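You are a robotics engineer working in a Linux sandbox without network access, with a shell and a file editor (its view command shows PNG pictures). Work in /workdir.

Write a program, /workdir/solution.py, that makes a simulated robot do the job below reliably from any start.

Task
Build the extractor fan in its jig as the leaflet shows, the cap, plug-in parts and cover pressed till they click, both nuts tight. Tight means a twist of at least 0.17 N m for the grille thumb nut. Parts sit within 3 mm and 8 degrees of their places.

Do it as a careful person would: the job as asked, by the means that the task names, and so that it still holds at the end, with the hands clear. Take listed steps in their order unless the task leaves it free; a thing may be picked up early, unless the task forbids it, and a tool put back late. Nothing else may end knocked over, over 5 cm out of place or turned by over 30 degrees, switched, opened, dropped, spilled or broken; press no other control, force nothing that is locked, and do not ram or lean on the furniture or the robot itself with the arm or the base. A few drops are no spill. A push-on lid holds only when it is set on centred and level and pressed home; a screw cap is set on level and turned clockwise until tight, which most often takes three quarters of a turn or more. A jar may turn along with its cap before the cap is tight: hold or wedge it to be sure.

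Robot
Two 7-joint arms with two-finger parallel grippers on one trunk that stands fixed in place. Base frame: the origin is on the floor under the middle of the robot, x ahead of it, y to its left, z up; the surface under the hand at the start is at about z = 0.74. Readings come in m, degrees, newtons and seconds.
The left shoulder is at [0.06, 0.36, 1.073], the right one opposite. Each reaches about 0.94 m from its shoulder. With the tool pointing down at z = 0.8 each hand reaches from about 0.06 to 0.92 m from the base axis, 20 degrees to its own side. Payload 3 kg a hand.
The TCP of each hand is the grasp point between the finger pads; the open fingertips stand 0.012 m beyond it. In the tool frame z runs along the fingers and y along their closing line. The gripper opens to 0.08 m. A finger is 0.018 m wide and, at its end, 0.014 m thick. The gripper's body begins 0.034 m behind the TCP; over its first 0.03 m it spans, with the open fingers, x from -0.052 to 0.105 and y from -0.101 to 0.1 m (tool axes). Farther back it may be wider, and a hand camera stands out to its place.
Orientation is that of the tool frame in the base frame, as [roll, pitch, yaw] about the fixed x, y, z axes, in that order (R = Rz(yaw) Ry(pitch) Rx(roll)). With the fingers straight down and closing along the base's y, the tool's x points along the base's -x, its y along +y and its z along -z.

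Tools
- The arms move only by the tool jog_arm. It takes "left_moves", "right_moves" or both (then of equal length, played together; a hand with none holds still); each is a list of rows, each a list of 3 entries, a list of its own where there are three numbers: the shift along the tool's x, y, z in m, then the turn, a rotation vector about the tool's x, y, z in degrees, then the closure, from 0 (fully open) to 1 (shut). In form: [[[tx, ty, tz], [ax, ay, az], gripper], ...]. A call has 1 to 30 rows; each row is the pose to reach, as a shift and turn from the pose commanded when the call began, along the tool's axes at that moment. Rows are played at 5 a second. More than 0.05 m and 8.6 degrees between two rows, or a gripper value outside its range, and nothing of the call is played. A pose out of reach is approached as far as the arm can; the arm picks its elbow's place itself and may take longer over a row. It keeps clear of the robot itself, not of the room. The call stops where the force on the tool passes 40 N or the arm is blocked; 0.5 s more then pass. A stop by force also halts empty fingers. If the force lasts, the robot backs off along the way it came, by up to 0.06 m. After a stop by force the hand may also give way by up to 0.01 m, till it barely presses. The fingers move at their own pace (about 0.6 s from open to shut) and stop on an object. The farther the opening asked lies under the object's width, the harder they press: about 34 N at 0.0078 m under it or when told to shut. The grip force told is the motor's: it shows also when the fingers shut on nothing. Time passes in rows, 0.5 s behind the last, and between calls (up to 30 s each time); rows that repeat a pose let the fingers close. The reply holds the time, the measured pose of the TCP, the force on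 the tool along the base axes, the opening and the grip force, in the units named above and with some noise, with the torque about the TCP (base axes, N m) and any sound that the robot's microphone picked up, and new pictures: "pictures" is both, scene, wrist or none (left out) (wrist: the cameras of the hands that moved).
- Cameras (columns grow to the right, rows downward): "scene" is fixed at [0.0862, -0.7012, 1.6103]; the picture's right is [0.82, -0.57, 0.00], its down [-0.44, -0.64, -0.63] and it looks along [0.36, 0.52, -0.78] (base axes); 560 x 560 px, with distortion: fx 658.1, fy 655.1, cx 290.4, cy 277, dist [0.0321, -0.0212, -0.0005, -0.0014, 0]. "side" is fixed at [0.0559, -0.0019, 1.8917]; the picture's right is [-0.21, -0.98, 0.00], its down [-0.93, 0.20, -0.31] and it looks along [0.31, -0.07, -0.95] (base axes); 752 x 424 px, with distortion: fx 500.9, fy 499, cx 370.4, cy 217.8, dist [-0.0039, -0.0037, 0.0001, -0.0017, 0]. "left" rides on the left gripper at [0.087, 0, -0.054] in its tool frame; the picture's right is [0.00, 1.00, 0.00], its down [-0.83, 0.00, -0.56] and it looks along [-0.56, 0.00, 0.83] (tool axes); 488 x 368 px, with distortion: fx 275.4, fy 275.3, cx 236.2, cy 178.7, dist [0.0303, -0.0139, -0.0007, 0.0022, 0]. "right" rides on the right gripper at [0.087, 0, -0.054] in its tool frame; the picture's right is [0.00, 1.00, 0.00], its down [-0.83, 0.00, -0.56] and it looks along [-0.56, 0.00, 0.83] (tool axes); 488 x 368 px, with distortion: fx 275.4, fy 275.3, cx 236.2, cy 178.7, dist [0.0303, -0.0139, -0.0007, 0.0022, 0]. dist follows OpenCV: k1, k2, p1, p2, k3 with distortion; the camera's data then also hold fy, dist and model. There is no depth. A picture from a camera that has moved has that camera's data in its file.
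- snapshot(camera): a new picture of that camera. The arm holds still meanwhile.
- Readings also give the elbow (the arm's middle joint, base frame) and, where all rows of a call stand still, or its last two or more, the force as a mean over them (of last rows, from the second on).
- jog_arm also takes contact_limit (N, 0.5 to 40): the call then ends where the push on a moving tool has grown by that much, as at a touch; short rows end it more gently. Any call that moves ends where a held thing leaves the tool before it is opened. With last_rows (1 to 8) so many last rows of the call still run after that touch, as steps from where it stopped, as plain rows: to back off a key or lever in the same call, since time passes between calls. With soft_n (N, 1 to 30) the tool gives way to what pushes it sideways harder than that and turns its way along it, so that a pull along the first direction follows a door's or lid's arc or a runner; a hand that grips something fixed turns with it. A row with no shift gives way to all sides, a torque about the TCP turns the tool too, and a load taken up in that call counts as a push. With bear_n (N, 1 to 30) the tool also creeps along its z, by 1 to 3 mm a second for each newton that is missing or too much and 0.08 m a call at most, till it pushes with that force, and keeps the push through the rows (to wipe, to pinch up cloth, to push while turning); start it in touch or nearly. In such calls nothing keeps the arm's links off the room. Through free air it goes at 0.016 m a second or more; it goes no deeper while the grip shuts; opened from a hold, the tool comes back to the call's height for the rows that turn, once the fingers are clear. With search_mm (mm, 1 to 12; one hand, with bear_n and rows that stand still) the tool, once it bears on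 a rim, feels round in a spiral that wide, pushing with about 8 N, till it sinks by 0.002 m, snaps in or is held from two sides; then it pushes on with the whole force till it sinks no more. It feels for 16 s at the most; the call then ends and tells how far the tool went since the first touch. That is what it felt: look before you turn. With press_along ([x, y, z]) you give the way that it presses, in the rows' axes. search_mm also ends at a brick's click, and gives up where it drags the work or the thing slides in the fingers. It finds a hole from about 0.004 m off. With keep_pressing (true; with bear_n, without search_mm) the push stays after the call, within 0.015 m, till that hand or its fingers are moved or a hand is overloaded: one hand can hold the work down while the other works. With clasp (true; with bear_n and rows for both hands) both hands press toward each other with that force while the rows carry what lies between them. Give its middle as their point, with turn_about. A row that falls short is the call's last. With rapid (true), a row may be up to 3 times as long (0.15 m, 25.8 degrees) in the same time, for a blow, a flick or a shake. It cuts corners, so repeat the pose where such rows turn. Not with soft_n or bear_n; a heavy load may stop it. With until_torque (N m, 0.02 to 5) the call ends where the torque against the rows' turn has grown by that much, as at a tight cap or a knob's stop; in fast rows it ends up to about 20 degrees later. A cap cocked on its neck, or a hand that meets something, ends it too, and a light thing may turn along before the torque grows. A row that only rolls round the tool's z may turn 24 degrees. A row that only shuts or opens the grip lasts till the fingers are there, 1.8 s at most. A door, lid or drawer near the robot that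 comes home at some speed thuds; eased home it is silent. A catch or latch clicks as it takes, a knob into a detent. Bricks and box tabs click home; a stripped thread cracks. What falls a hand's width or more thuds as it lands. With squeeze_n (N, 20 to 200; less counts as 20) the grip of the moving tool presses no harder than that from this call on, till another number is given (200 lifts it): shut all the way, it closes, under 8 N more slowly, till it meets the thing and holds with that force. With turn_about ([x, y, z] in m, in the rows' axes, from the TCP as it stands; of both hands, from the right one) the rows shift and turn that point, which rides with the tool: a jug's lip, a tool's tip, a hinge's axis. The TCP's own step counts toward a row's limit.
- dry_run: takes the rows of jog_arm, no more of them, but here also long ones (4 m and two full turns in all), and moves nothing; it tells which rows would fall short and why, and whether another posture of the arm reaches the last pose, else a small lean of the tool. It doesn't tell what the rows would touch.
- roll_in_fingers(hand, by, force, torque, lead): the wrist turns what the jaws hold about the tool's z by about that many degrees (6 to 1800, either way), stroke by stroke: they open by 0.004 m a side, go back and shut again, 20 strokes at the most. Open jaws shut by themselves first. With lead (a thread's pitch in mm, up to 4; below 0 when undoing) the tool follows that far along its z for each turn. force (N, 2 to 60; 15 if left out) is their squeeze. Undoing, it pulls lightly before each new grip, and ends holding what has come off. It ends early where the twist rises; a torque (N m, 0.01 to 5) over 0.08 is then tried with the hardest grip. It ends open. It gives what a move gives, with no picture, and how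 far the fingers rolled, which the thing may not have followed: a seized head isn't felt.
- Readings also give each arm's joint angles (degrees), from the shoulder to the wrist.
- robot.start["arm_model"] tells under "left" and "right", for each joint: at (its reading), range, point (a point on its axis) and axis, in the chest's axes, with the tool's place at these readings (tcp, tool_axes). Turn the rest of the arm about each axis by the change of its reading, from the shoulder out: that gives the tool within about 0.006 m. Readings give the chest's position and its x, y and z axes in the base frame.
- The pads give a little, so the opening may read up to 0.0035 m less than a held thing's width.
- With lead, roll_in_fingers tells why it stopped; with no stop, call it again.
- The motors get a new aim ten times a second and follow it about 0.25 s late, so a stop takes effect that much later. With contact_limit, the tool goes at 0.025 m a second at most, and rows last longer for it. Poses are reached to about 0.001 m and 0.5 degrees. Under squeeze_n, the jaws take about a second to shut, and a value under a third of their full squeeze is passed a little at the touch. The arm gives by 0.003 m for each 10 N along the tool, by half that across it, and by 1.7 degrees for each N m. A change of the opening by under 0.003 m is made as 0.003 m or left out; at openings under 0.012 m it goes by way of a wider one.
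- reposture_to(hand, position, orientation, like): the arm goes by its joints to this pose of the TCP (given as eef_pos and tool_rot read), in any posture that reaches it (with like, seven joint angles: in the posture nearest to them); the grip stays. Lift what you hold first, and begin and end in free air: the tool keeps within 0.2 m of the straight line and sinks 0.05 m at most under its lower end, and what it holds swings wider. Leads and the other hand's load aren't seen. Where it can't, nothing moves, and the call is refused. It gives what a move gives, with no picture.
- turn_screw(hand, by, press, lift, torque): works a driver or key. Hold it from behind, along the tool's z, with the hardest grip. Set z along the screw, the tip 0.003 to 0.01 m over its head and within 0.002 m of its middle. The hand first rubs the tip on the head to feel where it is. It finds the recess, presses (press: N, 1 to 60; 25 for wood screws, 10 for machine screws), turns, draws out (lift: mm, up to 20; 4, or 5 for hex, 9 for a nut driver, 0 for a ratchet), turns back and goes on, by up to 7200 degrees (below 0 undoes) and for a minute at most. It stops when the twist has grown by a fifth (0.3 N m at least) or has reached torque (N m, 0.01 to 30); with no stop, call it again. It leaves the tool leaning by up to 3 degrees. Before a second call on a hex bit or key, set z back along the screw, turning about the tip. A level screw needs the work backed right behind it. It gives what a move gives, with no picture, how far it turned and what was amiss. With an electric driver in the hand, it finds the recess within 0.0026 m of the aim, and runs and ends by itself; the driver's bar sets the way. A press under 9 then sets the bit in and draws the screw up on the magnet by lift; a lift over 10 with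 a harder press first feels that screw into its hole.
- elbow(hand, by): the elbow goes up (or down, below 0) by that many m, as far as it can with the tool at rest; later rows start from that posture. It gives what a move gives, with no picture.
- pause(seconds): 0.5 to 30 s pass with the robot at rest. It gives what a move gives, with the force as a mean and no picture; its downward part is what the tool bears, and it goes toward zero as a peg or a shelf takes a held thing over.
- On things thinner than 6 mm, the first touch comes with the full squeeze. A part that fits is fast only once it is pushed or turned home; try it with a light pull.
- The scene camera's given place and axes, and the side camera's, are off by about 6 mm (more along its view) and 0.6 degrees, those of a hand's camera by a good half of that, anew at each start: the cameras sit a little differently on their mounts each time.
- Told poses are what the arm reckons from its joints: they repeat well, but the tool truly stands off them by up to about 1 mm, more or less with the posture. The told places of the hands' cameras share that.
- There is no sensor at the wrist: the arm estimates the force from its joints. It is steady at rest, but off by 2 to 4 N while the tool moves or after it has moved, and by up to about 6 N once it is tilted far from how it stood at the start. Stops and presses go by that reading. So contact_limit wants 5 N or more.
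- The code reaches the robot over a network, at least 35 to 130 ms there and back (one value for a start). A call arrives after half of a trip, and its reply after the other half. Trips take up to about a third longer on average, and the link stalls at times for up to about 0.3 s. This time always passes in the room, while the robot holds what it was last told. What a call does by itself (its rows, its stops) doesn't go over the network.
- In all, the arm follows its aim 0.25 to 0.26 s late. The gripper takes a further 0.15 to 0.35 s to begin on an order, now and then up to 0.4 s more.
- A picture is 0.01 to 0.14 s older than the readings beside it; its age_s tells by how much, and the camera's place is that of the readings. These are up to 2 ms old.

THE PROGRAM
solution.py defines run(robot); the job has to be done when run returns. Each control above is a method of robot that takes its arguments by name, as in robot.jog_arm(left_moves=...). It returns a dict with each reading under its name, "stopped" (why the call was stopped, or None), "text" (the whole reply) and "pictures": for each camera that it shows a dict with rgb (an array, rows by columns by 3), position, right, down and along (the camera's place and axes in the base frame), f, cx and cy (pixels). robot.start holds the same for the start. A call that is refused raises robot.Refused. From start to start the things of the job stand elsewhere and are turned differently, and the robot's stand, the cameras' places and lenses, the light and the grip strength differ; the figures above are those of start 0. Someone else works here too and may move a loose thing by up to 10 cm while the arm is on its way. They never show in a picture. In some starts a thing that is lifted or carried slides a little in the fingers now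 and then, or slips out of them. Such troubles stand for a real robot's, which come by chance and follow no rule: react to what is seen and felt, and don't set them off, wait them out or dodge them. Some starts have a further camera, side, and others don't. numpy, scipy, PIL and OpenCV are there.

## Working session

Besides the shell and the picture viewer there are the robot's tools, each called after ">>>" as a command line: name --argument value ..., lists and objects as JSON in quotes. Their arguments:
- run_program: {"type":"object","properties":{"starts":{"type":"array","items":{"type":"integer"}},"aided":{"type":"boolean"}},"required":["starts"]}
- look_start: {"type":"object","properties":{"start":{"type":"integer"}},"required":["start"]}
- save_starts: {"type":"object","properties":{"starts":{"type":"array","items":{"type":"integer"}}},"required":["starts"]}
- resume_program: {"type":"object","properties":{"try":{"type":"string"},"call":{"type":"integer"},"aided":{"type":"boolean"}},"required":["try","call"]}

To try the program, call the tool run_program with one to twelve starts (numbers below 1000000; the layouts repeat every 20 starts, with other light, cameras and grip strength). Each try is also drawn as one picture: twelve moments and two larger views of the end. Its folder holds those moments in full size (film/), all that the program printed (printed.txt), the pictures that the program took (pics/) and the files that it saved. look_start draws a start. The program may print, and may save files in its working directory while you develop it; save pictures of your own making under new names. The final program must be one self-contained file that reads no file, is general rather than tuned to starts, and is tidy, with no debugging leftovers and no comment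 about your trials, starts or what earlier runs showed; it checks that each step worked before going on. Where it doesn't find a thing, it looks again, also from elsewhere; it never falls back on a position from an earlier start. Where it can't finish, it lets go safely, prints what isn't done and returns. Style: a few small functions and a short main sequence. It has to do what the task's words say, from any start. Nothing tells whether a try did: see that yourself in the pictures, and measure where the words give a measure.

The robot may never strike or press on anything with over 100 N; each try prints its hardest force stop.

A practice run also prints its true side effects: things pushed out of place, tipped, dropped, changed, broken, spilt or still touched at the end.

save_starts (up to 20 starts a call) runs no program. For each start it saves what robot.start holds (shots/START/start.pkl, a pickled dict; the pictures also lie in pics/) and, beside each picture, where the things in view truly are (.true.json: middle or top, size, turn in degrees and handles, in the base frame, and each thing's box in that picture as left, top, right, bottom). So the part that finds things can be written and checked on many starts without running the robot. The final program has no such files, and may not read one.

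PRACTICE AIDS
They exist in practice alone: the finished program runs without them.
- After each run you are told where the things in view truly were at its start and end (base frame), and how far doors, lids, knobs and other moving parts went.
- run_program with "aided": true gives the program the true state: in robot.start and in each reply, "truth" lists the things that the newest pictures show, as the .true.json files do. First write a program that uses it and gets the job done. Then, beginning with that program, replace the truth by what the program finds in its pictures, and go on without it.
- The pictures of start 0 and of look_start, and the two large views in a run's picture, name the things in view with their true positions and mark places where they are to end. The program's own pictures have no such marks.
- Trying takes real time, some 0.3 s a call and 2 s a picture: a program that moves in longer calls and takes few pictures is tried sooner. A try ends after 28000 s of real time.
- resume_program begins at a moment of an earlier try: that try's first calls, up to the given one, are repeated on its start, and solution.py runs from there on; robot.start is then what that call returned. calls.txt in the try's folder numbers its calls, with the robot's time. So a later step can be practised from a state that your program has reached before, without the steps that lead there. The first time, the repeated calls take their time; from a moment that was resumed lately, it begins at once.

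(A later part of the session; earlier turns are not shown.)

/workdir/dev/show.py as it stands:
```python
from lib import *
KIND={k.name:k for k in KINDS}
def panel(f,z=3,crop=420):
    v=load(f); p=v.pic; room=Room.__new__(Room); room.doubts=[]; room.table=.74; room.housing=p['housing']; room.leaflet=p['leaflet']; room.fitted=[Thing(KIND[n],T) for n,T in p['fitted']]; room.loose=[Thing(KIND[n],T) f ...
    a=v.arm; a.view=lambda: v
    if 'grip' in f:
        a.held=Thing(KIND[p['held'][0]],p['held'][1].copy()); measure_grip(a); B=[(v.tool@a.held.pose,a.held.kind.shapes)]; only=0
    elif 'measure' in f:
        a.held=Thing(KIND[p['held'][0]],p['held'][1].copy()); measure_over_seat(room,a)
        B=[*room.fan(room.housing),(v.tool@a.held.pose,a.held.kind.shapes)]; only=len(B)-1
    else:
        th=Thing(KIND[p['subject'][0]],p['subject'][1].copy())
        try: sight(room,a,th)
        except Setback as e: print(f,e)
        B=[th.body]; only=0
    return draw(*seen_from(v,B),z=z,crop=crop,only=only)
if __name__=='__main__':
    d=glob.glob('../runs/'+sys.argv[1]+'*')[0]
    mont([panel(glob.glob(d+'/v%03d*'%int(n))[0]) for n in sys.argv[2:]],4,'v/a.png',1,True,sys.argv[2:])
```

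```bash
cd /workdir && cat src/g_looking.py src/h_handling.py
```

```text
# ---------------------------------------------------------------- looking

def look_over(room):
    """Views of the table from all round, each time from other places."""
    views, offset = [], next(room.offsets)
    for arm in room.arms:
        for x, y, yaw in ((0.6, 0.15, 0), (0.36, 0.1, 0), (0.36, 0.38, 0), (0.56, 0.46, 90), (0.78, 0.38, 179), (0.78, 0.1, 179)):
            room.travel(arm, tool((x, arm.sign * (y + offset), TABLE + 0.41), -arm.sign * yaw, 18) @ shift(*-LENS))
            views.append(arm.view())
    return views


def look_round_housing(room, arm):
    """Near views of the housing, from the sides where the hand has room."""
    views = []
    for distance, yaw, pitch in ((0.22, 170, 30), (0.2, 135, 0), (0.2, 90, -15), (0.2, 45, 0), (0.2, 0, 0), (0.2, -50, 0)):
        T = tool(room.housing[:3, 3], -arm.sign * yaw, pitch) @ shift(*-LENS - distance * np.array([-0.56, 0, 0.83]))
        if room.choose([Plan(arm, T, 0.08)]):
            room.travel(arm, T)
            views.append(arm.view())
    return views


def calibrate(room, arm, views):
    """Fits the housing's pose and the mount of the arm's camera to several views at once."""
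    x, hits = fit_outlines(lambda x: [seen_from(view, [(nudged(room.housing, x), HOUSING)], x[6:]) for view in views],
                           [0.004, 0.004, 0.0007, 0, 0, 2, 0.003, 0.003, 0.007, 0.3, 0.3, 0.3], (14, 10, 7, 5, 3, 2, 2))
    if hits[0] < 0.6:
        raise Setback("the housing was not made out")
    room.housing, arm.mount = nudged(room.housing, x), arm.mount @ nudged(np.eye(4), x[6:])
    room.table = (room.housing[2, 3] - PLATE + TABLE) / 2


def footprints(room, views):
    """Maps the table's extent and the leaflet. Returns the other patches that stand on the table."""
    solid, room.extent = carve(views, [view.features() for view in views], room.table + 9 * MM)
    covered = np.zeros(solid.shape, "u1")
    for shape in JIG:
        paint(covered, carry(room.housing, shape.points), 1)
    room.leaflet = spot_leaflet(GRID[solid & ~np.roll(solid, 1, 1) & (grown(covered, 3) == 0)])
    paint(covered, carry(room.leaflet, box(400, 420, 0, x=200)), 1)
    return patches(solid & (grown(covered, 3) == 0))


def take_stock(room, views):
    """Names what lies on the table; whatever else stands there is kept clear of."""
    wanted = [kind for kind, _ in STEPS[len(room.fitted):]]
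    found = footprints(room, views)
    room.loose, others = name_parts(found, wanted, views, [room.features(view) for view in views], room.table, room.doubts)
    room.clutter = [np.c_[patch, np.full(len(patch), room.table + 0.03)] for patch in others if len(patch) > 40]


def survey(room):
    take_stock(room, look_over(room))


def first_survey(room):
    views = look_over(room)
    room.housing = spot_housing(views)
    for arm in room.arms:
        calibrate(room, arm, [view for view in views if view.arm is arm])
    footprints(room, views)
    for arm in room.arms[::-1]:
        calibrate(room, arm, look_round_housing(room, arm))
    take_stock(room, views)


def outlined(guess, view, features):
    """How strongly the view bears a guess out once its outlines are fitted, and the guess as fitted."""
    starts = 3 * MM * np.r_[np.zeros((1, 6)), np.eye(6)[:2], -np.eye(6)[:2]]
    x, hits = best_fit(lambda x: [seen_from(view, [moved(guess, x).body])], [0.001, 0.001, 0, 0, 0, 3 * guess.directed], starts)
    thing = moved(guess, x)
    pieces = outline_marks(*seen_from(view, [thing.body]))[:, 7].sum() / 25
    return (hits - 0.55) * max(pieces, 1) + max(likeness(thing, [view], [features]), 0.15) / 2, thing


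def sight(room, arm, thing):
    """Measures a thing on the table from near by, and checks what it is and which way up it rests. Returns the view."""
    view, kind = arm.view(), thing.kind
    features = room.features(view, thing)
    near, score = settled(thing, [view], [features])
    fits = [outlined(guess, view, features) for guess in (thing, near)]
    if score < 0.65 or not kind.period:
        others = [guess for other in [kind, *LOOKALIKES.get(kind, [])] for pitch in other.rests
                  for guess in guesses(other, pitch, thing.middle, room.table, 30)]
        others += [settled(guess, [view], [features])[0] for guess in others]
        fits += [(score - 0.1, guess) for score, guess in (outlined(guess, view, features) for guess in others)]
    score, best = max(fits, key=lambda fit: fit[0])
    if score < 0.1 or best.kind is not kind:
        room.doubts.append(thing)
        raise Setback(f"the {kind.name} is not where it was")
    thing.pose = best.pose
    return view


def measure_held(arm, view, spread, axis, offsets):
    """Fits the pose of the part between the fingers, from several offsets (mm) along one of the tool's axes."""
    held = arm.held
    x, _ = best_fit(lambda x: [seen_from(view, [(view.tool @ nudged(np.eye(4), x) @ held.pose, held.kind.shapes)])],
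                    [*spread, 2 * bool(held.kind.period)], [np.eye(6)[axis] * offset * MM for offset in offsets])
    held.pose = nudged(np.eye(4), x) @ held.pose


def measure_grip(arm):
    """Measures how the part sits between the fingers while it still stands on the table."""
    measure_held(arm, arm.view(), [0.001, 0.0003, 0, 0, 0], 0, (0, 3, -3, 6, -6))


def measure_over_seat(room, arm):
    """Measures the part in the fingers, which may have slid down, and the housing under it in one picture."""
    view = arm.view()
    measure_held(arm, view, [0.0003, 0.0002, 0.002, 0.2, 1], 2, (0, 3, 6, -3))
    part = view.tool @ arm.held.pose, unseen(arm.held.kind.shapes)
    x, _ = fit_outlines(lambda x: [seen_from(view, [*room.fan(nudged(room.housing, x)), part])], [0.001, 0.001, 0.0003, 0, 0, 0.5])
    room.housing = nudged(room.housing, x)


# ---------------------------------------------------------------- handling parts on the table

SLACK = 10 * MM  # by so much the fingers open wider than the part that they go round


def fitting_plans(room, thing, seat):
    """Grasps from straight above with which an upright thing can go to its seat."""
    height, width = MM * np.array(thing.kind.grip)
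    return [Plan(arm, thing.pose @ tool((0, 0, height), turn), width + SLACK, [room.housing @ seat @ tool((0, 0, height), spin)], -0.02 * rank)
            for (rank, spin), arm, turn in product(enumerate(thing.kind.spins), room.arms, range(0, 360, 15))
            if not thing.kind.period or (spin - turn) % thing.kind.period == 0]


def span(thing, T):
    """The width of as much of the thing as stands between fingers at T."""
    points = carry(thing.pose, thing.kind.points)
    between = points[:, 2] >= min(T[2, 3] - 12 * MM, points[:, 2].max())
    return np.ptp(carry(inv(T), points[between])[:, 1])


def tipping_plans(room, thing):
    """Grasps that lean toward the top end of a thing, so that the hand can swing it a quarter turn up."""
    top = thing.pose[:3, 2]
    lying = abs(top[2]) < 0.5
    lead = 21 * MM if lying and thing.kind.size[2] > 0.02 else 16.5 * MM
    plans = []
    for end in [top] if lying else [sign * thing.pose[:3, axis] for sign in (1, -1) for axis in (0, 1)]:
        foot = thing.middle - end * np.ptp(carry(thing.pose, thing.kind.points) @ end) / 2
        T = tool([*(foot + lead * end)[:2], max(room.table + 16.5 * MM, foot[2] + 5 * MM)], heading(-end), -30)
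        plans += [Plan(arm, T, span(thing, T) + SLACK) for arm in room.arms]
    return plans


def shifting_plans(room, thing, cramped):
    """Grasps with which the thing can be carried elsewhere as it lies. Cramped ones may be askew, high or off its middle."""
    kind = thing.kind
    tips = room.table + MM * (kind.grip[0] - 12 if thing.upright else 2.5)
    yaw = heading(thing.pose[:, 0 if abs(thing.pose[2, 2]) > 0.5 else 2])
    square = 90 if kind.lettered or kind is COVER else 15 if abs(thing.pose[2, 2]) > 0.5 else 180
    variants = product((0, -8, 8, -16, 16, -24, 24), (0, 3 * MM), (0, -4 * MM, 4 * MM)) if cramped else [(0, 0, 0)]
    plans = []
    for (skew, rise, aside), pitch, turn in product(variants, (0, 10, -10, 20, -20, 30, -30, 45), range(0, 360, square)):
        if square > 15 or not skew:
            T = tool(thing.middle, yaw + turn + skew, pitch) @ shift(x=aside, z=-5 * MM)
            T[2, 3] += tips + rise - carry(T, box(18, 0, 12))[:, 2].min()
            bonus = -abs(pitch) / 600 - abs(skew) / 100 - 20 * (rise + abs(aside))
            plans += [Plan(arm, T, span(thing, T) + SLACK, (), bonus) for arm in room.arms if span(thing, T) < 0.06]
    return plans


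def sliding_plan(room, thing):
    """A way to draw a flat thing by its top, with shut fingers, to where there is more room."""
    points, relief = carry(thing.pose, thing.kind.points), room.relief(thing)
    space, taken = room.space(relief), grown(relief, 1) > 0
    moves = [carry(pose(yaw=yaw), [length, 0, 0]) for yaw in range(0, 360, 15) for length in (0.03, 0.06, 0.1, 0.14)]
    moves = [m for m in moves if not taken[paint(np.zeros(taken.shape, "u1"), np.r_[points, points + m], 1) > 0].any()]
    top = [*thing.middle[:2], points[:, 2].max() + 12 * MM]
    for move in sorted(moves, key=lambda m: -value_at(space, thing.middle + m))[:30 * (np.ptp(points, axis=0).argmin() == 2)]:
        plans = [Plan(arm, tool(top, yaw, pitch), 0, [tool(top + move, yaw, pitch)], -abs(pitch) / 30)
                 for pitch, yaw, arm in product((0, 10, -10), range(0, 360, 10), room.arms)]
        plan = room.choose(plans, thing, move)
        if plan:
            return plan
    return None


def approach(room, plan, thing):
    """Hovers over the planned grasp and measures the thing. Returns the grasp as it now lies, and the view."""
    grip = inv(thing.pose) @ plan.at
    plan.arm.opening = plan.opening
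    room.tried.append(plan)
    room.travel(plan.arm, shift(z=HOVER) @ plan.at)
    view = sight(room, plan.arm, thing)
    return thing.pose @ grip, view


def take(room, arm, thing, grasp):
    """Goes down to the grasp from over it and shuts the fingers on the thing."""
    width = span(thing, grasp)
    arm.go(shift(z=0.025) @ grasp)
    if arm.feel(grasp, 0.005):
        raise Setback(f"the hand met something on its way to the {thing.kind.name}")
    arm.set_fingers(0)
    if not min(width, *thing.kind.size) - 4 * MM < arm.width < width + 4 * MM:
        arm.set_fingers(width + SLACK)
        raise Setback(f"the fingers missed the {thing.kind.name}")
    arm.held, arm.pitch = Thing(thing.kind, inv(arm.pose) @ thing.pose), pitch_of(grasp)
    arm.held.pose[1, 3] -= arm.held.middle[1]
    room.loose.remove(thing)
    room.tried.clear()
    measure_grip(arm)


def let_go(arm, slack=SLACK):
    arm.held = None
    arm.set_fingers(arm.width + slack)


def set_down(room, arm, pitch, ways=()):
    """Puts the held thing on a free spot, with the hand pitched so. Returns it as it then rests.

    If it is still to be tipped, the spot should leave room for that, whichever of the ways it proves to lie.
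    """
    held, rate, plans = arm.held, room.judge(), []
    for (rank, spot), yaw in product(enumerate(room.free_spots(arm)), range(0, 360, 30)):
        thing = resting(held.kind, tool(yaw=yaw, pitch=pitch) @ held.pose, spot, room.table)
        plan = Plan(arm, thing.pose @ inv(held.pose), arm.width + SLACK)
        if rate(plan):
            prospects = [max(map(rate, tipping_plans(room, rolled(lie_flat(room, thing), way)))) for way in ways]
            plans.append(plan._replace(bonus=np.mean(np.sqrt(prospects or [0])) * 3 - rank / 600))
    plan = room.choose(plans)
    if not plan:
        raise Setback(f"there is no room to put the {held.kind.name} down")
    room.travel(arm, shift(z=0.015) @ plan.at)
    arm.feel(shift(z=-5 * MM) @ plan.at, 0.002)
    thing = lie_flat(room, Thing(held.kind, arm.pose @ held.pose))
    let_go(arm)
    arm.go(shift(z=0.03) @ arm.aim @ shift(z=-0.015), 0.015)
    room.loose.append(thing)
    return thing


def lie_flat(room, thing):
    """The thing as it comes to rest from a slight tilt."""
    up = max((sign * thing.pose[:3, axis] for sign in (1, -1) for axis in range(3)), key=lambda v: v[2])
    level = nudged(thing.pose, np.r_[0, 0, 0, np.cross(up, [0, 0, 1]) * np.degrees(1)])
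    return resting(thing.kind, level, Thing(thing.kind, level).middle, room.table)


def slide(plan, thing, touch):
    """Bears lightly on the thing's top and draws it over the table."""
    arm, move = plan.arm, (plan.then[0] - plan.at)[:3, 3]
    arm.go(shift(z=0.01) @ touch)
    arm.feel(shift(z=-4 * MM) @ touch, 0.003)
    arm.play(arm.path(shift(*move) @ arm.aim, 0.007), bear_n=8, press_along=(-arm.aim[2, :3]).tolist())
    arm.ease_off()
    thing.pose = shift(*(arm.pose - touch)[:2, 3]) @ thing.pose
    arm.go(shift(z=0.03) @ arm.aim, 0.015)


def upset(plan, grasp):
    """True if the near look has changed the grasp so much that it must be planned anew."""
    return norm(rotation_vector(grasp @ inv(plan.at))) > 15 or norm((grasp - plan.at)[:3, 3]) > 0.012


def way_aside(room, thing):
    """A plan by which the thing, as it lies, can be carried or else drawn out of a narrow place."""
    return (room.choose(shifting_plans(room, thing, False), thing) or room.choose(shifting_plans(room, thing, True), thing)
            or sliding_plan(room, thing))


def move_aside(room, plan, thing, ways):
    """Takes the thing to where there is more room. Returns it as it then rests."""
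    if not plan:
        room.doubts.append(thing)
        raise Setback(f"no hand gets at the {thing.kind.name}")
    grasp, _ = approach(room, plan, thing)
    if upset(plan, grasp):
        return thing
    if not plan.opening:
        slide(plan, thing, grasp)
        return thing
    take(room, plan.arm, thing, grasp)
    return set_down(room, plan.arm, plan.arm.pitch, [way for way in ways if not rolled(thing, way).upright])


def clear_round_jig(room):
    """While the fan is still low, moves aside the parts that it would later shield from the hands."""
    for thing in list(room.loose):
        later = copy(room)
        later.loose, later.fitted = [], [Thing(*step) for step in takewhile(lambda step: step[0] is not thing.kind, STEPS)]
        if not any(map(later.judge(), shifting_plans(room, thing, False))):
            plan = room.choose(shifting_plans(room, thing, False), thing)
            if plan:
                move_aside(room, plan, thing, thing.kind.ways)


def fetch(room, thing, seat):
    """Gets the thing upright into a hand. Returns that arm and the thing's pose once fitted, in the housing's frame."""
    kind = thing.kind
    ways = kind.ways  # those that may still bring its lettered end to its top
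    for _ in range(14):
        for way in sorted(ways, key=lambda way: rolled(thing, way).inverted):
            trial = rolled(thing, way)
            plan = room.choose(fitting_plans(room, trial, seat) if trial.upright else tipping_plans(room, trial), thing)
            if plan:
                break
        else:
            thing = move_aside(room, way_aside(room, thing), thing, ways)
            continue
        thing.pose, ways = trial.pose, [(other - way) % 360 for other in ways]
        grasp, view = approach(room, plan, thing)
        if upset(plan, grasp):
            ways = kind.ways
        elif kind.lettered and not thing.inverted and not lettering(view, thing) > 1:
            ways = [other for other in ways if other] or kind.ways
        else:
            take(room, plan.arm, thing, grasp)
            if thing.upright:
                return plan.arm, inv(room.housing) @ plan.then[0] @ inv(grasp) @ thing.pose
            thing, ways = set_down(room, plan.arm, 52, [0] * thing.inverted), kind.ways
    raise Setback(f"the {kind.name} could not be stood upright")
```

```bash
cd /workdir && cat src/i_fitting.py dev/wrap.py dev/x3.py dev/ed.py
```

```text
# ---------------------------------------------------------------- fitting parts

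def set_in(room, arm, fitted):
    """Lowers the held part into its seat and pushes it in."""
    kind = arm.held.kind

    def goal(height):
        return shift(z=height * MM) @ room.housing @ fitted @ inv(arm.held.pose)

    def is_in():
        gap = (arm.pose - goal(0))[2, 3] / MM
        return arm.clicked or gap < (1.5 if kind.clicks else kind.entry - 5)

    room.travel(arm, goal(kind.entry + 12))
    for attempt in range(3):
        measure_over_seat(room, arm)
        arm.go(goal(kind.entry + 5), 0.004)
        arm.clicked = False
        arm.feel(goal(-4), 0.003)
        arm.bear(kind.push)
        if not is_in() and attempt:
            arm.ease_off()
            arm.stay(3, bear_n=max(kind.push, 10), search_mm=4)
            arm.ease_off()
            arm.aim = arm.pose
        if not is_in() and kind.clicks:
            arm.shove()
        went_in = is_in()
        arm.ease_off()
        if went_in:
            return
        arm.go(goal(kind.entry + 12), 0.005)
    raise Setback(f"the {kind.name} would not go in")


def press_home(room, arm, thing):
    """Presses on a part's top with the fingertips, and gauges its height with them."""
    kind = thing.kind
    touch = tool(carry(room.housing @ thing.pose, [0, 0, kind.size[2] + 12 * MM]), yaw_of(arm.aim))
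    arm.go(shift(z=max(touch[2, 3] + 0.012 - arm.aim[2, 3], 0.02)) @ arm.aim, 0.015)
    arm.set_fingers(kind.bore * MM)
    if arm.width > (kind.bore + 3) * MM:
        raise Stuck(f"the {kind.name} stands far too high")
    arm.go(shift(z=0.01) @ touch, 0.015)
    arm.feel(shift(z=-4 * MM) @ touch, 0.003)
    arm.bear(kind.push)
    if kind.push > 20 and ((arm.pose - touch)[2, 3] > 1.5 * MM or kind.clicks and not arm.clicked):
        arm.shove()
    gap = (arm.pose - touch)[2, 3]
    arm.ease_off()
    arm.go(shift(z=0.02) @ touch, 0.015)
    if gap < -3 * MM:
        raise Setback(f"the {kind.name} is not in its place")
    if gap > 3 * MM:
        raise Stuck(f"the {kind.name} stands {gap / MM:.0f} mm too high")


def tighten(arm):
    """Screws the nut down. Where the fingers slip on it first, the torque asked for is eased."""
    arm.held = None
    for torque in (0.25, 0.25, 0.25, 0.22, 0.2, 0.185):
        arm.take_in(arm.robot.roll_in_fingers(hand=arm.side, by=1800, force=15, torque=torque, lead=1.0))
        arm.aim, arm.opening = arm.pose, arm.width
        if "torque asked for" in str(arm.reply["stopped"]):
            return
    raise Stuck("a thumb nut did not come tight")


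def fit_part(room, kind, seat):
    near = [thing for thing in room.loose if thing.kind is kind]
    if not near:
        raise Setback(f"the {kind.name} was not found")
    arm, fitted = fetch(room, min(near, key=lambda thing: norm(thing.middle - (room.housing @ seat)[:3, 3])), seat)
    set_in(room, arm, fitted)
    if kind is NUT:
        tighten(arm)
    else:
        let_go(arm, 5 * MM if kind.lettered else 8 * MM)
    thing = Thing(kind, fitted)
    press_home(room, arm, thing)
    room.fitted.append(thing)


def free_hands(room):
    """Takes the hands clear, and puts down whatever they still hold."""
    for arm in room.arms:
        room.park(arm)
    for arm in room.arms:
        if arm.held:
            set_down(room, arm, arm.pitch)
            room.park(arm)


def persist(room, step, *arguments):
    """Does a step. After a setback it frees the hands, looks the table over and tries again."""
    for attempt in range(6):
        try:
            if attempt and step is not first_survey:
                free_hands(room)
                survey(room)
            return step(room, *arguments)
        except Setback as setback:
            print(f"Trying again: {setback}.")
            last = setback
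    raise Stuck(last)


def run(robot):
    room = Room(robot)
    try:
        persist(room, first_survey)
        persist(room, clear_round_jig)
        for kind, seat in STEPS:
            persist(room, fit_part, kind, seat)
    except (Stuck, robot.Refused) as reason:
        print(f"Stopped: {reason}. Not fitted: {', '.join(kind.name for kind, _ in STEPS[len(room.fitted):])}.")
    with suppress(Setback):
        free_hands(room)


# ======== development wrapper (logging only) ========
import sys as _sys, pickle as _pickle, time as _time, traceback as _tb
_LOG = open('log.txt', 'w')
np.set_printoptions(precision=2, suppress=True, linewidth=250)
_S = {'n': 0, 'truth': None, 'clock': 0, 'like': []}
_NAMES = {'motor': 'fan motor', 'impeller': 'fan impeller', 'spacer': 'grille spacer', 'grille': 'fan grille', 'thumb nut': 'grille thumb nut'}
def log(*a): print('%6.1f' % _S['clock'], *a, file=_LOG); _LOG.flush()
def _extra(r):
    skip = ('left_', 'right_', 'chest', 'clock', 'truth', 'pictures', 'left joints', 'right joints', 'stops so far')
    return ' | '.join(l for l in r['text'].split('\n') if not l.startswith(skip))[:260]
def _who():
    f, names = _sys._getframe(2), []
    while f:
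        n = f.f_code.co_name
        if not n.startswith(('_', '<')) and n not in ('play', 'run', 'persist', 'fit_part', 'travel'): names.append(n)
        f = f.f_back
    return '<'.join(names[:3])
_take_in = Arm.take_in
def _ti(self, reply):
    _S['clock'] = reply['clock']; s = self.side
    if 'truth' in reply and reply.get('pictures'): _S['truth'] = reply['truth']
    log('   .', s[0], '%-28s' % _who(), np.round(np.array(reply[s + '_eef_pos']) * 1000, 1), reply[s + '_tool_rot'], 'w%.1f' % (reply[s + '_width'] * 1000), 'F', reply[s + '_ft_force'], 'miss', np.round((np.array(reply[s + '_eef_pos']) - self.aim[:3, 3]) * 1000, 1), 'q', np.round(reply[s + '_joint angles']).astype(int), _extra(reply))
    return _take_in(self, reply)
Arm.take_in = _ti
_view = Arm.view
def _v(self):
    v = _view(self); _S['n'] += 1; room = _S['room']
    d = dict(self.reply['pictures'][self.side], tcp=v.tool[:3, 3], R=v.tool[:3, :3], width=self.width, side=self.side, truth=self.reply.get('truth'), mount=self.mount,
             housing=room.housing, leaflet=room.leaflet, held=self.held and (self.held.kind.name, self.held.pose.copy()),
             loose=[(t.kind.name, t.pose.copy()) for t in room.loose], fitted=[(t.kind.name, t.pose) for t in room.fitted], subject=_S.get('subject'))
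    _pickle.dump(d, open('v%03d_%s.pkl' % (_S['n'], _sys._getframe(1).f_code.co_name), 'wb'))
    return v
Arm.view = _v
_reaches = Arm.reaches
def _r(self, goals):
    dr = self.robot.dry_run; _S['dry'] = 'refused'
    def spy(**k):
        r = dr(**k); _S['dry'] = r['text'][:200].replace('\n', ' | '); return r
    self.robot.dry_run = spy
    try: ok = _reaches(self, goals)
    finally: self.robot.dry_run = dr
    goal = goals[0]
    if not ok: log('DRY no', self.side, goal[:3, 3] * 1000, 'twist %.0f pitch %.0f ease %.2f' % (self.twist(goal), np.degrees(np.arcsin(goal[2, 0])), self.ease(goal)), _S['dry'])
    return ok
Arm.reaches = _r
def _err(thing, T=None):
    c = [t for t in _S['truth'] or [] if t['name'] == _NAMES.get(thing.kind.name, thing.kind.name)]
    if not c: return ''
    m = Thing(thing.kind, thing.pose if T is None else T @ thing.pose).middle
    t = min(c, key=lambda t: norm(m - t['centre']))
    return 'err %s yaw %s tilt %s' % (np.round((m - t['centre']) * 1000, 1), t['yaw'], t['tilt'])
_fo = fit_outlines
def fit_outlines(scenes, spread, *a):
    x, hits = _fo(scenes, spread, *a); _S['fit'] = (x * np.tile([1e3, 1e3, 1e3, 1, 1, 1], len(x) // 6), np.round(hits, 2)); _S.get('fits', []).append(round(hits[0], 2)); return x, hits
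_settled = settled
def settled(*a):
    r = _settled(*a); _S['like'].append(round(r[1], 2)); return r
_sight = sight
def sight(room, arm, thing):
    _S['fits'] = []; _S['like'] = []; before = thing.middle; _S['subject'] = (thing.kind.name, thing.pose.copy())
    try: return _sight(room, arm, thing)
    finally: log('SIGHT v%03d' % _S['n'], thing.kind.name, 'like', np.array(_S['like']), 'hits', np.array(_S['fits']).reshape(-1, 5).max(1), 'up %.0f' % thing.pose[2, 2], 'moved', (thing.middle - before)[:2] * 1000, _err(thing))
_bf = best_fit
def best_fit(*a):
    x, h = _bf(*a); _S['best'] = (x * np.tile([1e3, 1e3, 1e3, 1, 1, 1], len(x) // 6), round(h, 2)); return x, h
_mos = measure_over_seat
def measure_over_seat(room, arm):
    r = _mos(room, arm); x, h = _S['best']
    log('HAND v%03d' % _S['n'], arm.held.kind.name, 'housing', _S['fit'][0][[0, 1, 2, 5]], 'held', x, 'hits', _S['fit'][1][0], h, _err(arm.held, arm.pose)); return r
_mg = measure_grip
def measure_grip(arm):
    r = _mg(arm); x, h = _S['best']
    log('GRIP v%03d' % _S['n'], arm.held.kind.name, x[[0, 1, 5]], 'hit', h, _err(arm.held, arm.pose)); return r
_let = lettering
def lettering(view, thing):
    r = _let(view, thing); log('LETTER v%03d' % _S['n'], thing.kind.name, 'up %.0f' % thing.pose[2, 2], '%.3f' % r); return r
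_cal = calibrate
def calibrate(room, arm, views):
    try: _cal(room, arm, views)
    finally: log('CAL', arm.side, len(views), _S['fit'], room.housing[:3, 3] * 1000)
_ts = take_stock
def take_stock(room, views):
    _ts(room, views); log('STOCK', len(room.loose), 'clutter', [np.round(c.mean(0)[:2], 2).tolist() for c in room.clutter], [(t.kind.name, *np.round(t.middle[:2], 3).tolist(), int(t.upright)) for t in room.loose])
_choose = Room.choose
def _c(self, plans, *a):
    p = _choose(self, plans, *a)
    log('PLAN', _sys._getframe(1).f_code.co_name, len(plans), p and '%s %s twist %.0f pitch %.0f ease %.2f' % (p.arm.side, p.at[:3, 3] * 1000, p.arm.twist(p.at), np.degrees(np.arcsin(p.at[2, 0])), p.arm.ease(p.at)), p and 'bonus %.2f' % p.bonus, '' if not p or not p.then else 'then ease %.2f twist %.0f' % (p.arm.ease(p.then[0]), p.arm.twist(p.then[0])))
    return p
Room.choose = _c
_fp = fit_part
def fit_part(room, kind, seat):
    log('PART', kind.name)
    try: _fp(room, kind, seat)
    except (Setback, Stuck) as e: log('SETBACK', type(e).__name__, e); raise
_ph = press_home
def press_home(room, arm, thing, *a):
    try: return _ph(room, arm, thing, *a)
    finally: log('HOME', thing.kind.name, 'clicked', arm.clicked)
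_init = Room.__init__
def _i(self, robot): _init(self, robot); _S['room'] = self
Room.__init__ = _i
_run = run
def run(robot):
    try: _run(robot)
    except Exception: log('CRASH', _tb.format_exc()); raise
    log('END', len(_S['room'].fitted))


# ======== fault injection: each chosen part is dropped once ========
_set_in = set_in
def set_in(room, arm, fitted):
    rng, kind = _S['rng'], arm.held.kind
    log('FETCHED', kind.name, _err(arm.held, arm.pose))
    if kind in _S['drop']:
        _S['drop'].remove(kind)
        h = rng.uniform(0.04, 0.12)
        arm.go(shift(z=h) @ arm.aim)
        arm.held = None; arm.opening = arm.width + 0.012
        d = rng.normal(size=2) * 0.02
        arm.play(arm.path(shift(*d, 0.03) @ arm.aim, 0.015) + [shift(*d, 0.03) @ arm.aim] * 2)
        arm.view()
        log('DROP', kind.name, 'from %.0f' % (h * 1000), [(t['centre'], t['tilt']) for t in _S['truth'] if t['name'] == _NAMES.get(kind.name, kind.name)])
        raise Setback('dropped on purpose')
    return _set_in(room, arm, fitted)

def run(robot):
    room = Room(robot)
    _S['rng'] = rng = np.random.default_rng(int(robot.start['right_eef_pos'][0] * 1e4))
    _S['drop'] = [k for k in KINDS if rng.random() < (0.35 if k.lettered or k in (IMPELLER, GRILLE) else 0.8)]
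    try:
        persist(room, first_survey); persist(room, clear_round_jig)
        for kind, seat in STEPS:
            try: persist(room, fit_part, kind, seat)
            except Stuck as e:
                print('FAILED', kind.name, e); log('FAILED', kind.name, e)
                with suppress(Setback): free_hands(room)
                room.fitted.append(Thing(kind, seat))
                if kind is MOTOR or kind is SPACER: break
        free_hands(room)
    except Exception: log('CRASH', _tb.format_exc()); raise
import os
os.chdir('/workdir')
def sub(p,old,new):
    s=open(p).read(); assert old in s,(p,old); open(p,'w').write(s.replace(old,new))
def between(p,a,b,new):
    s=open(p).read(); i=s.index(a); j=s.index(b,i) if b else len(s); open(p,'w').write(s[:i]+new+s[j:])
```

```bash
cd /workdir/dev && cat d27.py && OMP_NUM_THREADS=1 python d27.py sensor,timer,terminal,cap,cover 026 2>&1 | cut -c1-220 | head -70
```

```text
import sys,glob,re
names=sys.argv[1].split(',')
for a in sys.argv[2:]:
  for f in sorted(glob.glob('../runs/%s*/log.txt'%a)):
    cur=None
    for l in open(f):
        m=re.search(r'HAND (v\d+) (.*) housing \[(.*?)\] held \[(.*?)\] hits (\S+) (\S+) ?(err \[(.*?)\] yaw (\S+) tilt (\S+))?',l)
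        if m:
            if cur: print(cur)
            cur=None
            if any(n in m.group(2) for n in names):
                h=m.group(4).split()
                cur='%s %s %-7s hit %s dz %s p %s e[%s] t%s:'%(f[8:11]+f[17:-8],m.group(1),m.group(2)[:7],m.group(6),h[2],h[4],' '.join((m.group(8) or '').split()),m.group(10)); x0=None
        elif cur and re.search(r'set_in',l):
            w=l.split()[3].split('<'); p=[float(v) for v in re.search(r'\[(.*?)\]',l).group(1).split()]
            F=re.search(r'F \[(.*?)\]',l).group(1).split(',')
            if w[0] in('go','follow') and x0 is None: x0=p; cur+=' yaw%.0f'%float(re.findall(r'\[(.*?)\]',l)[1].split(',')[2])
            elif x0 and 'ease_off' not in w: cur+=' %s(%.1f,%.1f,%.1f)%s'%({'stay':w[1][:4]}.get(w[0],w[0][:4]),p[0]-x0[0],p[1]-x0[1],p[2]-x0[2]+11.5,'*'*('snap' in l))
        elif cur and ('HOME' in l or 'SETBACK' in l): print(cur); cur=None
026110 v061 shaft c hit 0.65 dz 0.2 p 0.14 e[0.3 -0.3 0.4] t0: yaw180 feel(0.6,1.0,-1.6) bear(1.8,2.0,-2.7)* bear(1.8,1.8,-2.8)
026110 v066 damp se hit 0.67 dz -3.95 p 0.46 e[0.3 -0.6 4.5] t0: yaw180 feel(0.1,0.1,8.7) bear(1.1,-0.8,3.2)* bear(1.1,-0.9,3.2)
026110 v073 timer m hit 0.91 dz -0.6 p 0.32 e[1.3 -0.4 0.8] t0: yaw180 feel(0.5,0.4,4.6) bear(1.2,0.9,-1.1)* bear(1.5,1.1,-1.2)
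026110 v079 termina hit 0.92 dz 0.59 p 0.64 e[2.1 0.3 -0.1] t0: yaw-180 feel(1.1,0.1,5.9) bear(1.4,0.1,-1.4)* bear(1.5,0.2,-1.4)
026110 v082 capacit hit 0.83 dz -0.37 p -0.05 e[1. 0. 0.8] t0: yaw-180 feel(0.2,0.3,-3.8) bear(1.3,0.5,-4.8) bear(1.4,0.6,-4.8)
026110 v085 wiring  hit 0.9 dz 0.57 p -2.29 e[-0.1 -0.5 2.1] t0: yaw180 feel(0.6,-0.1,-17.1) bear(0.5,-0.1,-21.3)* bear(0.5,0.0,-21.3)
026111 v033 shaft c hit 0.72 dz 0. p 0.1 e[-0.1 -0.4 -0.2] t0: yaw-180 feel(0.0,0.1,-1.9) bear(0.7,-0.1,-3.2)* bear(0.8,-0.1,-3.2)
026112 v048 shaft c hit 0.52 dz -0.12 p 0.01 e[-1.2 -0.2 -0.9] t0: yaw180 feel(-0.1,0.1,-1.4) bear(1.4,1.0,-3.5)* bear(1.4,0.9,-3.5)
026112 v056 damp se hit 0.88 dz 0.19 p 0.73 e[0.8 0.6 -0.2] t0: yaw-179 feel(1.0,0.3,5.2) bear(1.8,0.6,-0.7)* bear(2.0,0.7,-0.7)
026112 v064 timer m hit 0.77 dz -1.32 p -0.98 e[-0.1 0.2 1.] t0: yaw180 feel(0.0,0.0,6.3) bear(0.0,0.0,0.9)* bear(0.1,0.0,0.8)
026112 v075 termina hit 0.71 dz -0.93 p -0.35 e[-0. -0. 0.2] t0: yaw180 feel(0.0,0.0,5.9) bear(1.1,0.9,0.3)* bear(1.1,1.0,0.3)
026112 v078 capacit hit 0.86 dz -0.21 p 0.17 e[1.1 0.1 0.5] t0: yaw-180 feel(0.1,-0.8,-2.8) bear(1.4,-1.1,-6.1) bear(1.5,-1.1,-6.2)
026112 v081 wiring  hit 0.78 dz 0.04 p -0.28 e[0.1 -0. -0.1] t0: yaw180 feel(0.1,0.0,-18.9) bear(0.6,0.2,-20.6)* bear(0.8,0.2,-20.9)
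026113 v035 shaft c hit 0.66 dz 0.08 p 0. e[-0.5 -0.5 0.] t0: yaw180 feel(0.3,-0.5,-1.3) bear(1.7,0.4,-5.2)* bear(1.7,0.4,-5.3)
026113 v045 damp se hit 0.93 dz 0.44 p 0.3 e[1.4 -0.2 -0.4] t0: yaw-180 feel(0.1,-0.1,3.9) bear(0.0,0.0,-1.6)* bear(0.2,0.1,-1.6)
026113 v067 timer m hit 0.68 dz -0.19 p -1.46 e[-1.1 0.9 -0.2] t0: yaw-179 feel(-0.3,0.2,5.2) bear(0.0,-0.7,0.0)* bear(0.1,-1.1,0.0)
026113 v075 termina hit 0.59 dz -0.42 p -0.72 e[0.2 0.3 -0.1] t0: yaw-179 feel(0.1,-0.4,6.4) bear(0.1,-0.7,0.5)* bear(0.1,-0.8,0.5)
026113 v078 capacit hit 0.62 dz -1.31 p 0.44 e[-2.9 -0. 1.8] t0: yaw-180 feel(-0.1,0.1,9.4) bear(1.6,-1.6,9.2) go(-0.7,-0.5,18.8)
026113 v079 capacit hit 0.59 dz -1.16 p 0.21 e[-2.7 0.4 1.6] t1: yaw-180 feel(0.7,-0.6,9.6) bear(1.9,-2.1,9.4) set_(-2.4,0.1,-0.8)
026113 v082 wiring  hit 0.8 dz -0.49 p -0.4 e[-0.7 -0.1 0.4] t0: yaw-180 feel(-0.1,0.5,-18.7) bear(-0.1,0.1,-20.1)* bear(-0.1,0.1,-20.1)
026114 v033 shaft c hit 0.69 dz 0.41 p 0.04 e[0.1 0. -0.6] t0: yaw180 feel(-0.2,0.9,-1.7) bear(1.4,1.3,-5.2)* bear(1.3,1.2,-5.4)
026114 v040 damp se hit 0.85 dz 1.09 p 0.74 e[1.2 0.5 -1.2] t0: yaw-180 feel(1.0,-1.0,4.4) bear(1.0,-1.2,-0.6)* bear(1.3,-1.4,-0.7)
026114 v050 timer m hit 0.92 dz -1.12 p -0.97 e[-1.1 0.1 0.6] t0: yaw180 feel(0.4,-0.6,5.8) bear(1.1,-1.3,1.4)* bear(1.2,-1.4,1.4)
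026114 v055 termina hit 0.86 dz -0.17 p 0.26 e[-2.7 -0. -0.1] t0: yaw0 feel(-0.5,0.2,5.7) bear(-0.6,0.0,-0.2)* bear(-0.6,-0.1,-0.2)
026114 v058 capacit hit 0.91 dz 2.39 p -0.39 e[0.6 0.5 0.4] t0: yaw-180 feel(0.0,-0.5,-2.6) bear(0.4,-0.3,-4.2) bear(1.0,-0.3,-4.8) bear(1.1,-0.3,-4.9)
026114 v075 wiring  hit 0.88 dz -2.03 p -2.28 e[0.2 -0.2 1.8] t0: yaw-180 feel(0.4,0.0,-17.5) bear(0.3,0.1,-19.5)* bear(0.3,0.1,-19.5)
026115 v033 shaft c hit 0.8 dz 0.29 p 0.14 e[0. 0.1 0.3] t0: yaw-180 feel(0.5,0.1,-2.0) bear(2.0,0.8,-5.7)* bear(1.9,0.8,-5.7)
026115 v040 damp se hit 0.89 dz 0.01 p 0.41 e[1. 0.3 0.5] t0: yaw-180 feel(1.0,0.4,4.7) bear(1.3,0.6,-0.6)* bear(1.5,0.7,-0.6)
026115 v050 timer m hit 1.0 dz -0.42 p 0.67 e[0.7 -0.1 0.7] t0: yaw178 feel(0.9,-0.2,4.3) bear(1.1,0.0,-0.7)* bear(1.3,0.1,-0.7)
026115 v057 termina hit 0.92 dz 0.05 p 0.65 e[1.2 -0.2 -0.6] t0: yaw179 feel(1.5,0.1,4.9) bear(2.0,0.2,-0.8)* bear(2.2,0.4,-0.8)
026115 v062 capacit hit 0.8 dz -0.09 p 0.23 e[1. 0.2 0.5] t0: yaw-180 feel(0.7,0.0,-3.7) bear(1.2,0.4,-4.5) bear(1.4,0.5,-4.5)
026115 v065 wiring  hit 0.79 dz -0.12 p 0.72 e[-0.5 -0.1 -0.1] t0: yaw180 feel(0.1,0.2,-19.2) bear(0.4,0.4,-20.9)* bear(0.5,0.4,-20.9)
026116 v035 shaft c hit 0.71 dz -0.28 p -0.16 e[0. -0.2 0.7] t0: yaw-180 feel(0.5,0.1,-0.7) bear(2.5,0.3,-4.7)* bear(2.5,0.2,-4.7)
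026116 v043 damp se hit 0.87 dz -0.3 p 0.55 e[1. 0. 0.2] t0: yaw-180 feel(0.4,0.0,4.3) bear(1.1,0.2,-1.2)* bear(1.3,0.3,-1.2)
026116 v049 timer m hit 0.73 dz -0.18 p 1.28 e[1.1 0.1 -0.3] t0: yaw180 feel(0.9,-0.1,5.5) bear(1.7,0.1,0.0)* bear(1.8,0.1,0.0)
026116 v059 termina hit 0.86 dz 0.73 p 0.92 e[1.7 -0.8 -1.1] t0: yaw179 feel(1.0,-0.6,5.5) bear(1.7,-0.8,-2.4)* bear(1.9,-0.7,-2.4)
026116 v062 capacit hit 0.82 dz -0.02 p 0.21 e[1. 0.3 -0.3] t0: yaw179 feel(1.2,-0.8,-2.7) bear(1.9,-0.3,-3.4) bear(2.1,-0.3,-3.5)
026116 v065 wiring  hit 0.88 dz -2.06 p -1.94 e[-0. 0.2 1.6] t0: yaw179 feel(0.6,-0.6,-16.1) bear(0.0,-0.7,-17.7)* bear(0.2,-0.6,-17.7)
026117 v046 shaft c hit 0.63 dz -0.2 p 0.01 e[0.6 -0.4 -0.3] t0: yaw-180 feel(-0.2,0.7,-1.3) bear(1.0,1.7,-2.6)* bear(1.0,1.6,-2.7)
026117 v051 damp se hit 0.89 dz 0.01 p 0.58 e[1.3 -0.2 0.5] t0: yaw180 feel(-0.3,0.8,4.9) bear(0.9,1.3,-1.0)* bear(1.0,1.4,-1.0)
026118 v047 shaft c hit 0.48 dz -0.1 p 0. e[-2. -0.8 0.1] t0: yaw-180 feel(-0.3,0.0,6.7) bear(0.9,-0.5,-4.2)* bear(0.8,-0.6,-4.2)
026118 v053 damp se hit 0.91 dz 0.7 p 0.51 e[1.8 0.3 -0.6] t0: yaw-179 feel(0.6,0.1,4.7) bear(1.1,0.6,-1.0)* bear(1.2,0.6,-1.0)
026118 v058 timer m hit 0.9 dz -0.08 p 0.42 e[0.7 0. -0.2] t0: yaw-180 feel(1.6,0.2,5.6) bear(1.7,0.7,0.2)* bear(1.7,0.9,0.2)
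026118 v067 termina hit 0.87 dz -0.19 p 0.6 e[-1.2 0.5 0.3] t0: yaw0 feel(-0.4,0.4,4.9) bear(-0.3,0.6,-0.7)* bear(-0.3,0.6,-0.8)
026118 v070 capacit hit 0.91 dz -0.13 p 0.1 e[0.3 -0.4 0.4] t0: yaw-180 feel(0.7,0.5,-2.6) bear(0.9,0.0,-2.9)
026118 v087 wiring  hit 0.9 dz -1.69 p -1.82 e[-0.9 0.6 1.5] t0: yaw-180 feel(0.1,0.2,-17.5) bear(-0.1,0.4,-19.2)* bear(0.0,0.4,-19.2)
026119 v033 shaft c hit 0.61 dz -0.22 p -0.03 e[-0.5 1. 0.2] t0: yaw180 feel(0.0,-0.7,-2.4)* bear(2.0,-0.1,-5.0) bear(2.1,0.0,-5.0)
026119 v038 damp se hit 0.81 dz 0.76 p 0.41 e[0.5 -0.3 -1.4] t1: yaw180 feel(0.6,1.1,4.0) bear(1.1,0.9,-1.8)* bear(1.3,0.9,-1.8)
026119 v056 timer m hit 0.89 dz 0.01 p 0.78 e[1.3 0.7 -0.1] t0: yaw-179 feel(0.5,-0.7,5.2) bear(1.9,0.0,-0.4)* bear(2.0,0.0,-0.4)
026119 v072 termina hit 0.58 dz -0.19 p -0.02 e[1.6 0.7 1.] t0: yaw-180 feel(-0.1,0.3,4.7) bear(1.1,0.4,-1.0)* bear(1.4,0.5,-1.4)
026119 v075 capacit hit 0.82 dz -0.19 p -0.12 e[0.5 0.8 0.5] t0: yaw180 feel(0.8,-0.3,-3.3) bear(1.9,-0.1,-4.2) bear(2.8,0.1,-7.9) bear(2.9,0.0,-7.9)
026119 v078 wiring  hit 0.91 dz -1.92 p -1.89 e[-0.5 1.1 2.4] t0: yaw180 feel(0.1,0.1,-17.2) bear(-0.2,-0.4,-19.0)* bear(0.0,-0.4,-19.1)
```

```bash
cd /workdir/dev && cat d28.py | head -70; cat d29.py | head -60
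```

```text
# replay of calibration + in-hand measurement; errors along the tool's axes, relative to the housing
from show import *
import multiprocessing as mp, collections
cv2.setNumThreads(1)
G=sight.__globals__
def cal(room,arm,views,zs):
    x, hits = fit_outlines(lambda x: [seen_from(view, [(nudged(room.housing, x), HOUSING)], x[6:]) for view in views],
                           [0.004, 0.004, zs, 0, 0, 2, 0.003, 0.003, 0.007, 0.3, 0.3, 0.3], (14, 10, 7, 5, 3, 2, 2))
    room.housing, arm.mount = nudged(room.housing, x), arm.mount @ nudged(np.eye(4), x[6:])
def calib(d,mode):
    F=sorted(glob.glob(d+'/v*.pkl')); arms={s:types.SimpleNamespace(mount=np.eye(4),side=s) for s in ('right','left')}
    def ld(f):
        v=load(f); v.arm=arms[v.pic['side']]; return v
    k=min(i for i,f in enumerate(F) if 'round_housing' in f); far=[ld(f) for f in F[k-12:k]]; near=[ld(f) for f in F[k:k+12] if 'round_housing' in f]
    room=Room.__new__(Room); room.housing=spot_housing(far)
    for a in arms.values(): cal(room,a,[v for v in far if v.arm is a],0.0007 if mode=='old' else 0)
    for a in list(arms.values())[::-1]: cal(room,a,[v for v in (near+far*(mode=='joint')) if v.arm is a],0.0007 if mode=='old' else 0)
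    return room.housing,{s:a.mount for s,a in arms.items()}
def one(a):
    d,mode=a
    try: return calib(d,mode)
    except Exception as e: print(d,e)
if __name__=='__main__':
    D=sorted(d for a in ('026','027') for d in glob.glob('../runs/%s*'%a)); J=[(d,m) for d in D for m in ('old','fix','joint')]
    with mp.Pool(2) as p: R=p.map(one,J)
    pickle.dump(dict(zip(J,R)),open('v/cals.pkl','wb'))
from show import *
import multiprocessing as mp, collections
cv2.setNumThreads(1)
C=pickle.load(open('v/cals.pkl','rb'))
OPT={}
def replay(a):
    d,mode,opt=a; H,M=C[d,mode]; F=sorted(glob.glob(d+'/v*.pkl')); out=[]
    room=Room.__new__(Room); room.housing=H.copy(); room.table=(H[2,3]-PLATE+TABLE)/2
    for f,g in zip(F,F[1:]):
        if 'measure_grip' in f and 'over_seat' in g:
            v=load(f); p=v.pic; arm=v.arm; arm.mount=M[p['side']]; kind=KIND[p['held'][0]]
            if opt.get('kinds') and kind.name not in opt['kinds']: continue
            th=Thing(kind,v.tool@p['held'][1]); th=resting(kind,th.pose,th.middle,room.table); arm.held=Thing(kind,inv(v.tool)@th.pose)
            def err(v,part):
                c=[t for t in v.pic['truth'] if t['name']==tname(kind)]
                if not c: return np.full(3,np.nan)
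                t=min(c,key=lambda t:norm(part-t['centre'])); return (part-t['centre'])*1e3 if t['tilt']<5 and norm(part-t['centre'])<.01 else np.full(3,np.nan)
            measure_held(arm,v,[0.001,0.0003,0,0,0],0,(0,3,-3,6,-6))
            e0=v.tool[:3,:3].T@err(v,Thing(kind,v.tool@arm.held.pose).middle)
            v=load(g); arm.mount=M[p['side']]; room.fitted=[Thing(KIND[n],T) for n,T in v.pic['fitted']]
            measure_held(arm,v,opt['spread'],2,(0,3,6,-3))
            part = v.tool @ arm.held.pose, unseen(kind.shapes)
            x,_=fit_outlines(lambda x:[seen_from(v,[*room.fan(nudged(room.housing,x)),part])],[0.001,0.001,opt['hz'],0,0,0.5]); room.housing=nudged(room.housing,x)
            P=Thing(kind,v.tool@arm.held.pose); e1=err(v,P.middle); foot=(P.pose[:3,3]-P.middle+[0,0,kind.size[2]/2])*1e3
            h=[t for t in v.pic['truth'] if t['name']=='fan housing']
            eh=(room.housing[:3,3]-h[0]['centre'])*1e3*[1,1,0] if h else np.full(3,np.nan)
            R=v.tool[:3,:3].T; out.append((d[8:],g.split('/v')[-1][:3],kind.name,*e0[:2],*R@(e1+foot-eh),*(R@eh)[:2]))
    return out
def test(mode,detail=None,**opt):
    with mp.Pool(2) as p: R=sum(p.map(replay,[(d,mode,opt) for d,m in C if m==mode and C[d,m]]),[])
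    print('==',mode,opt)
    for k in dict.fromkeys(r[2] for r in R):
        A=np.array([r[3:] for r in R if r[2]==k]); 
        print('%-15s'%k,len(A),'grip x %5.2f+-%.2f'%(np.nanmean(A[:,0]),np.nanstd(A[:,0])),'| rel x %5.2f+-%.2f max %.1f y %5.2f+-%.2f z %5.2f+-%.2f'%(np.nanmean(A[:,2]),np.nanstd(A[:,2]),np.nanmax(np.abs(A[:,2])),np.nanmean(A[:,3]),np.nanstd(A[:,3]),np.nanmean(A[:,4]),np.nanstd(A[:,4])),'| hous x %5.2f+-%.2f'%(np.nanmean(A[:,5]),np.nanstd(A[:,5])))
    if detail:
        for r in R:
            if abs(r[5])>detail or abs(r[6])>detail or abs(r[7])>2.5: print(r[:3],np.array(r[3:]).round(1))
    return R
if __name__=='__main__':
    test('old',spread=[0.0003,0.0002,0.002,0.2,1],hz=0.0003)
    test('fix',spread=[0,0.0002,0.002,0,0],hz=0)
    test('joint',spread=[0,0.0002,0.002,0,0],hz=0,detail=1.8)
```

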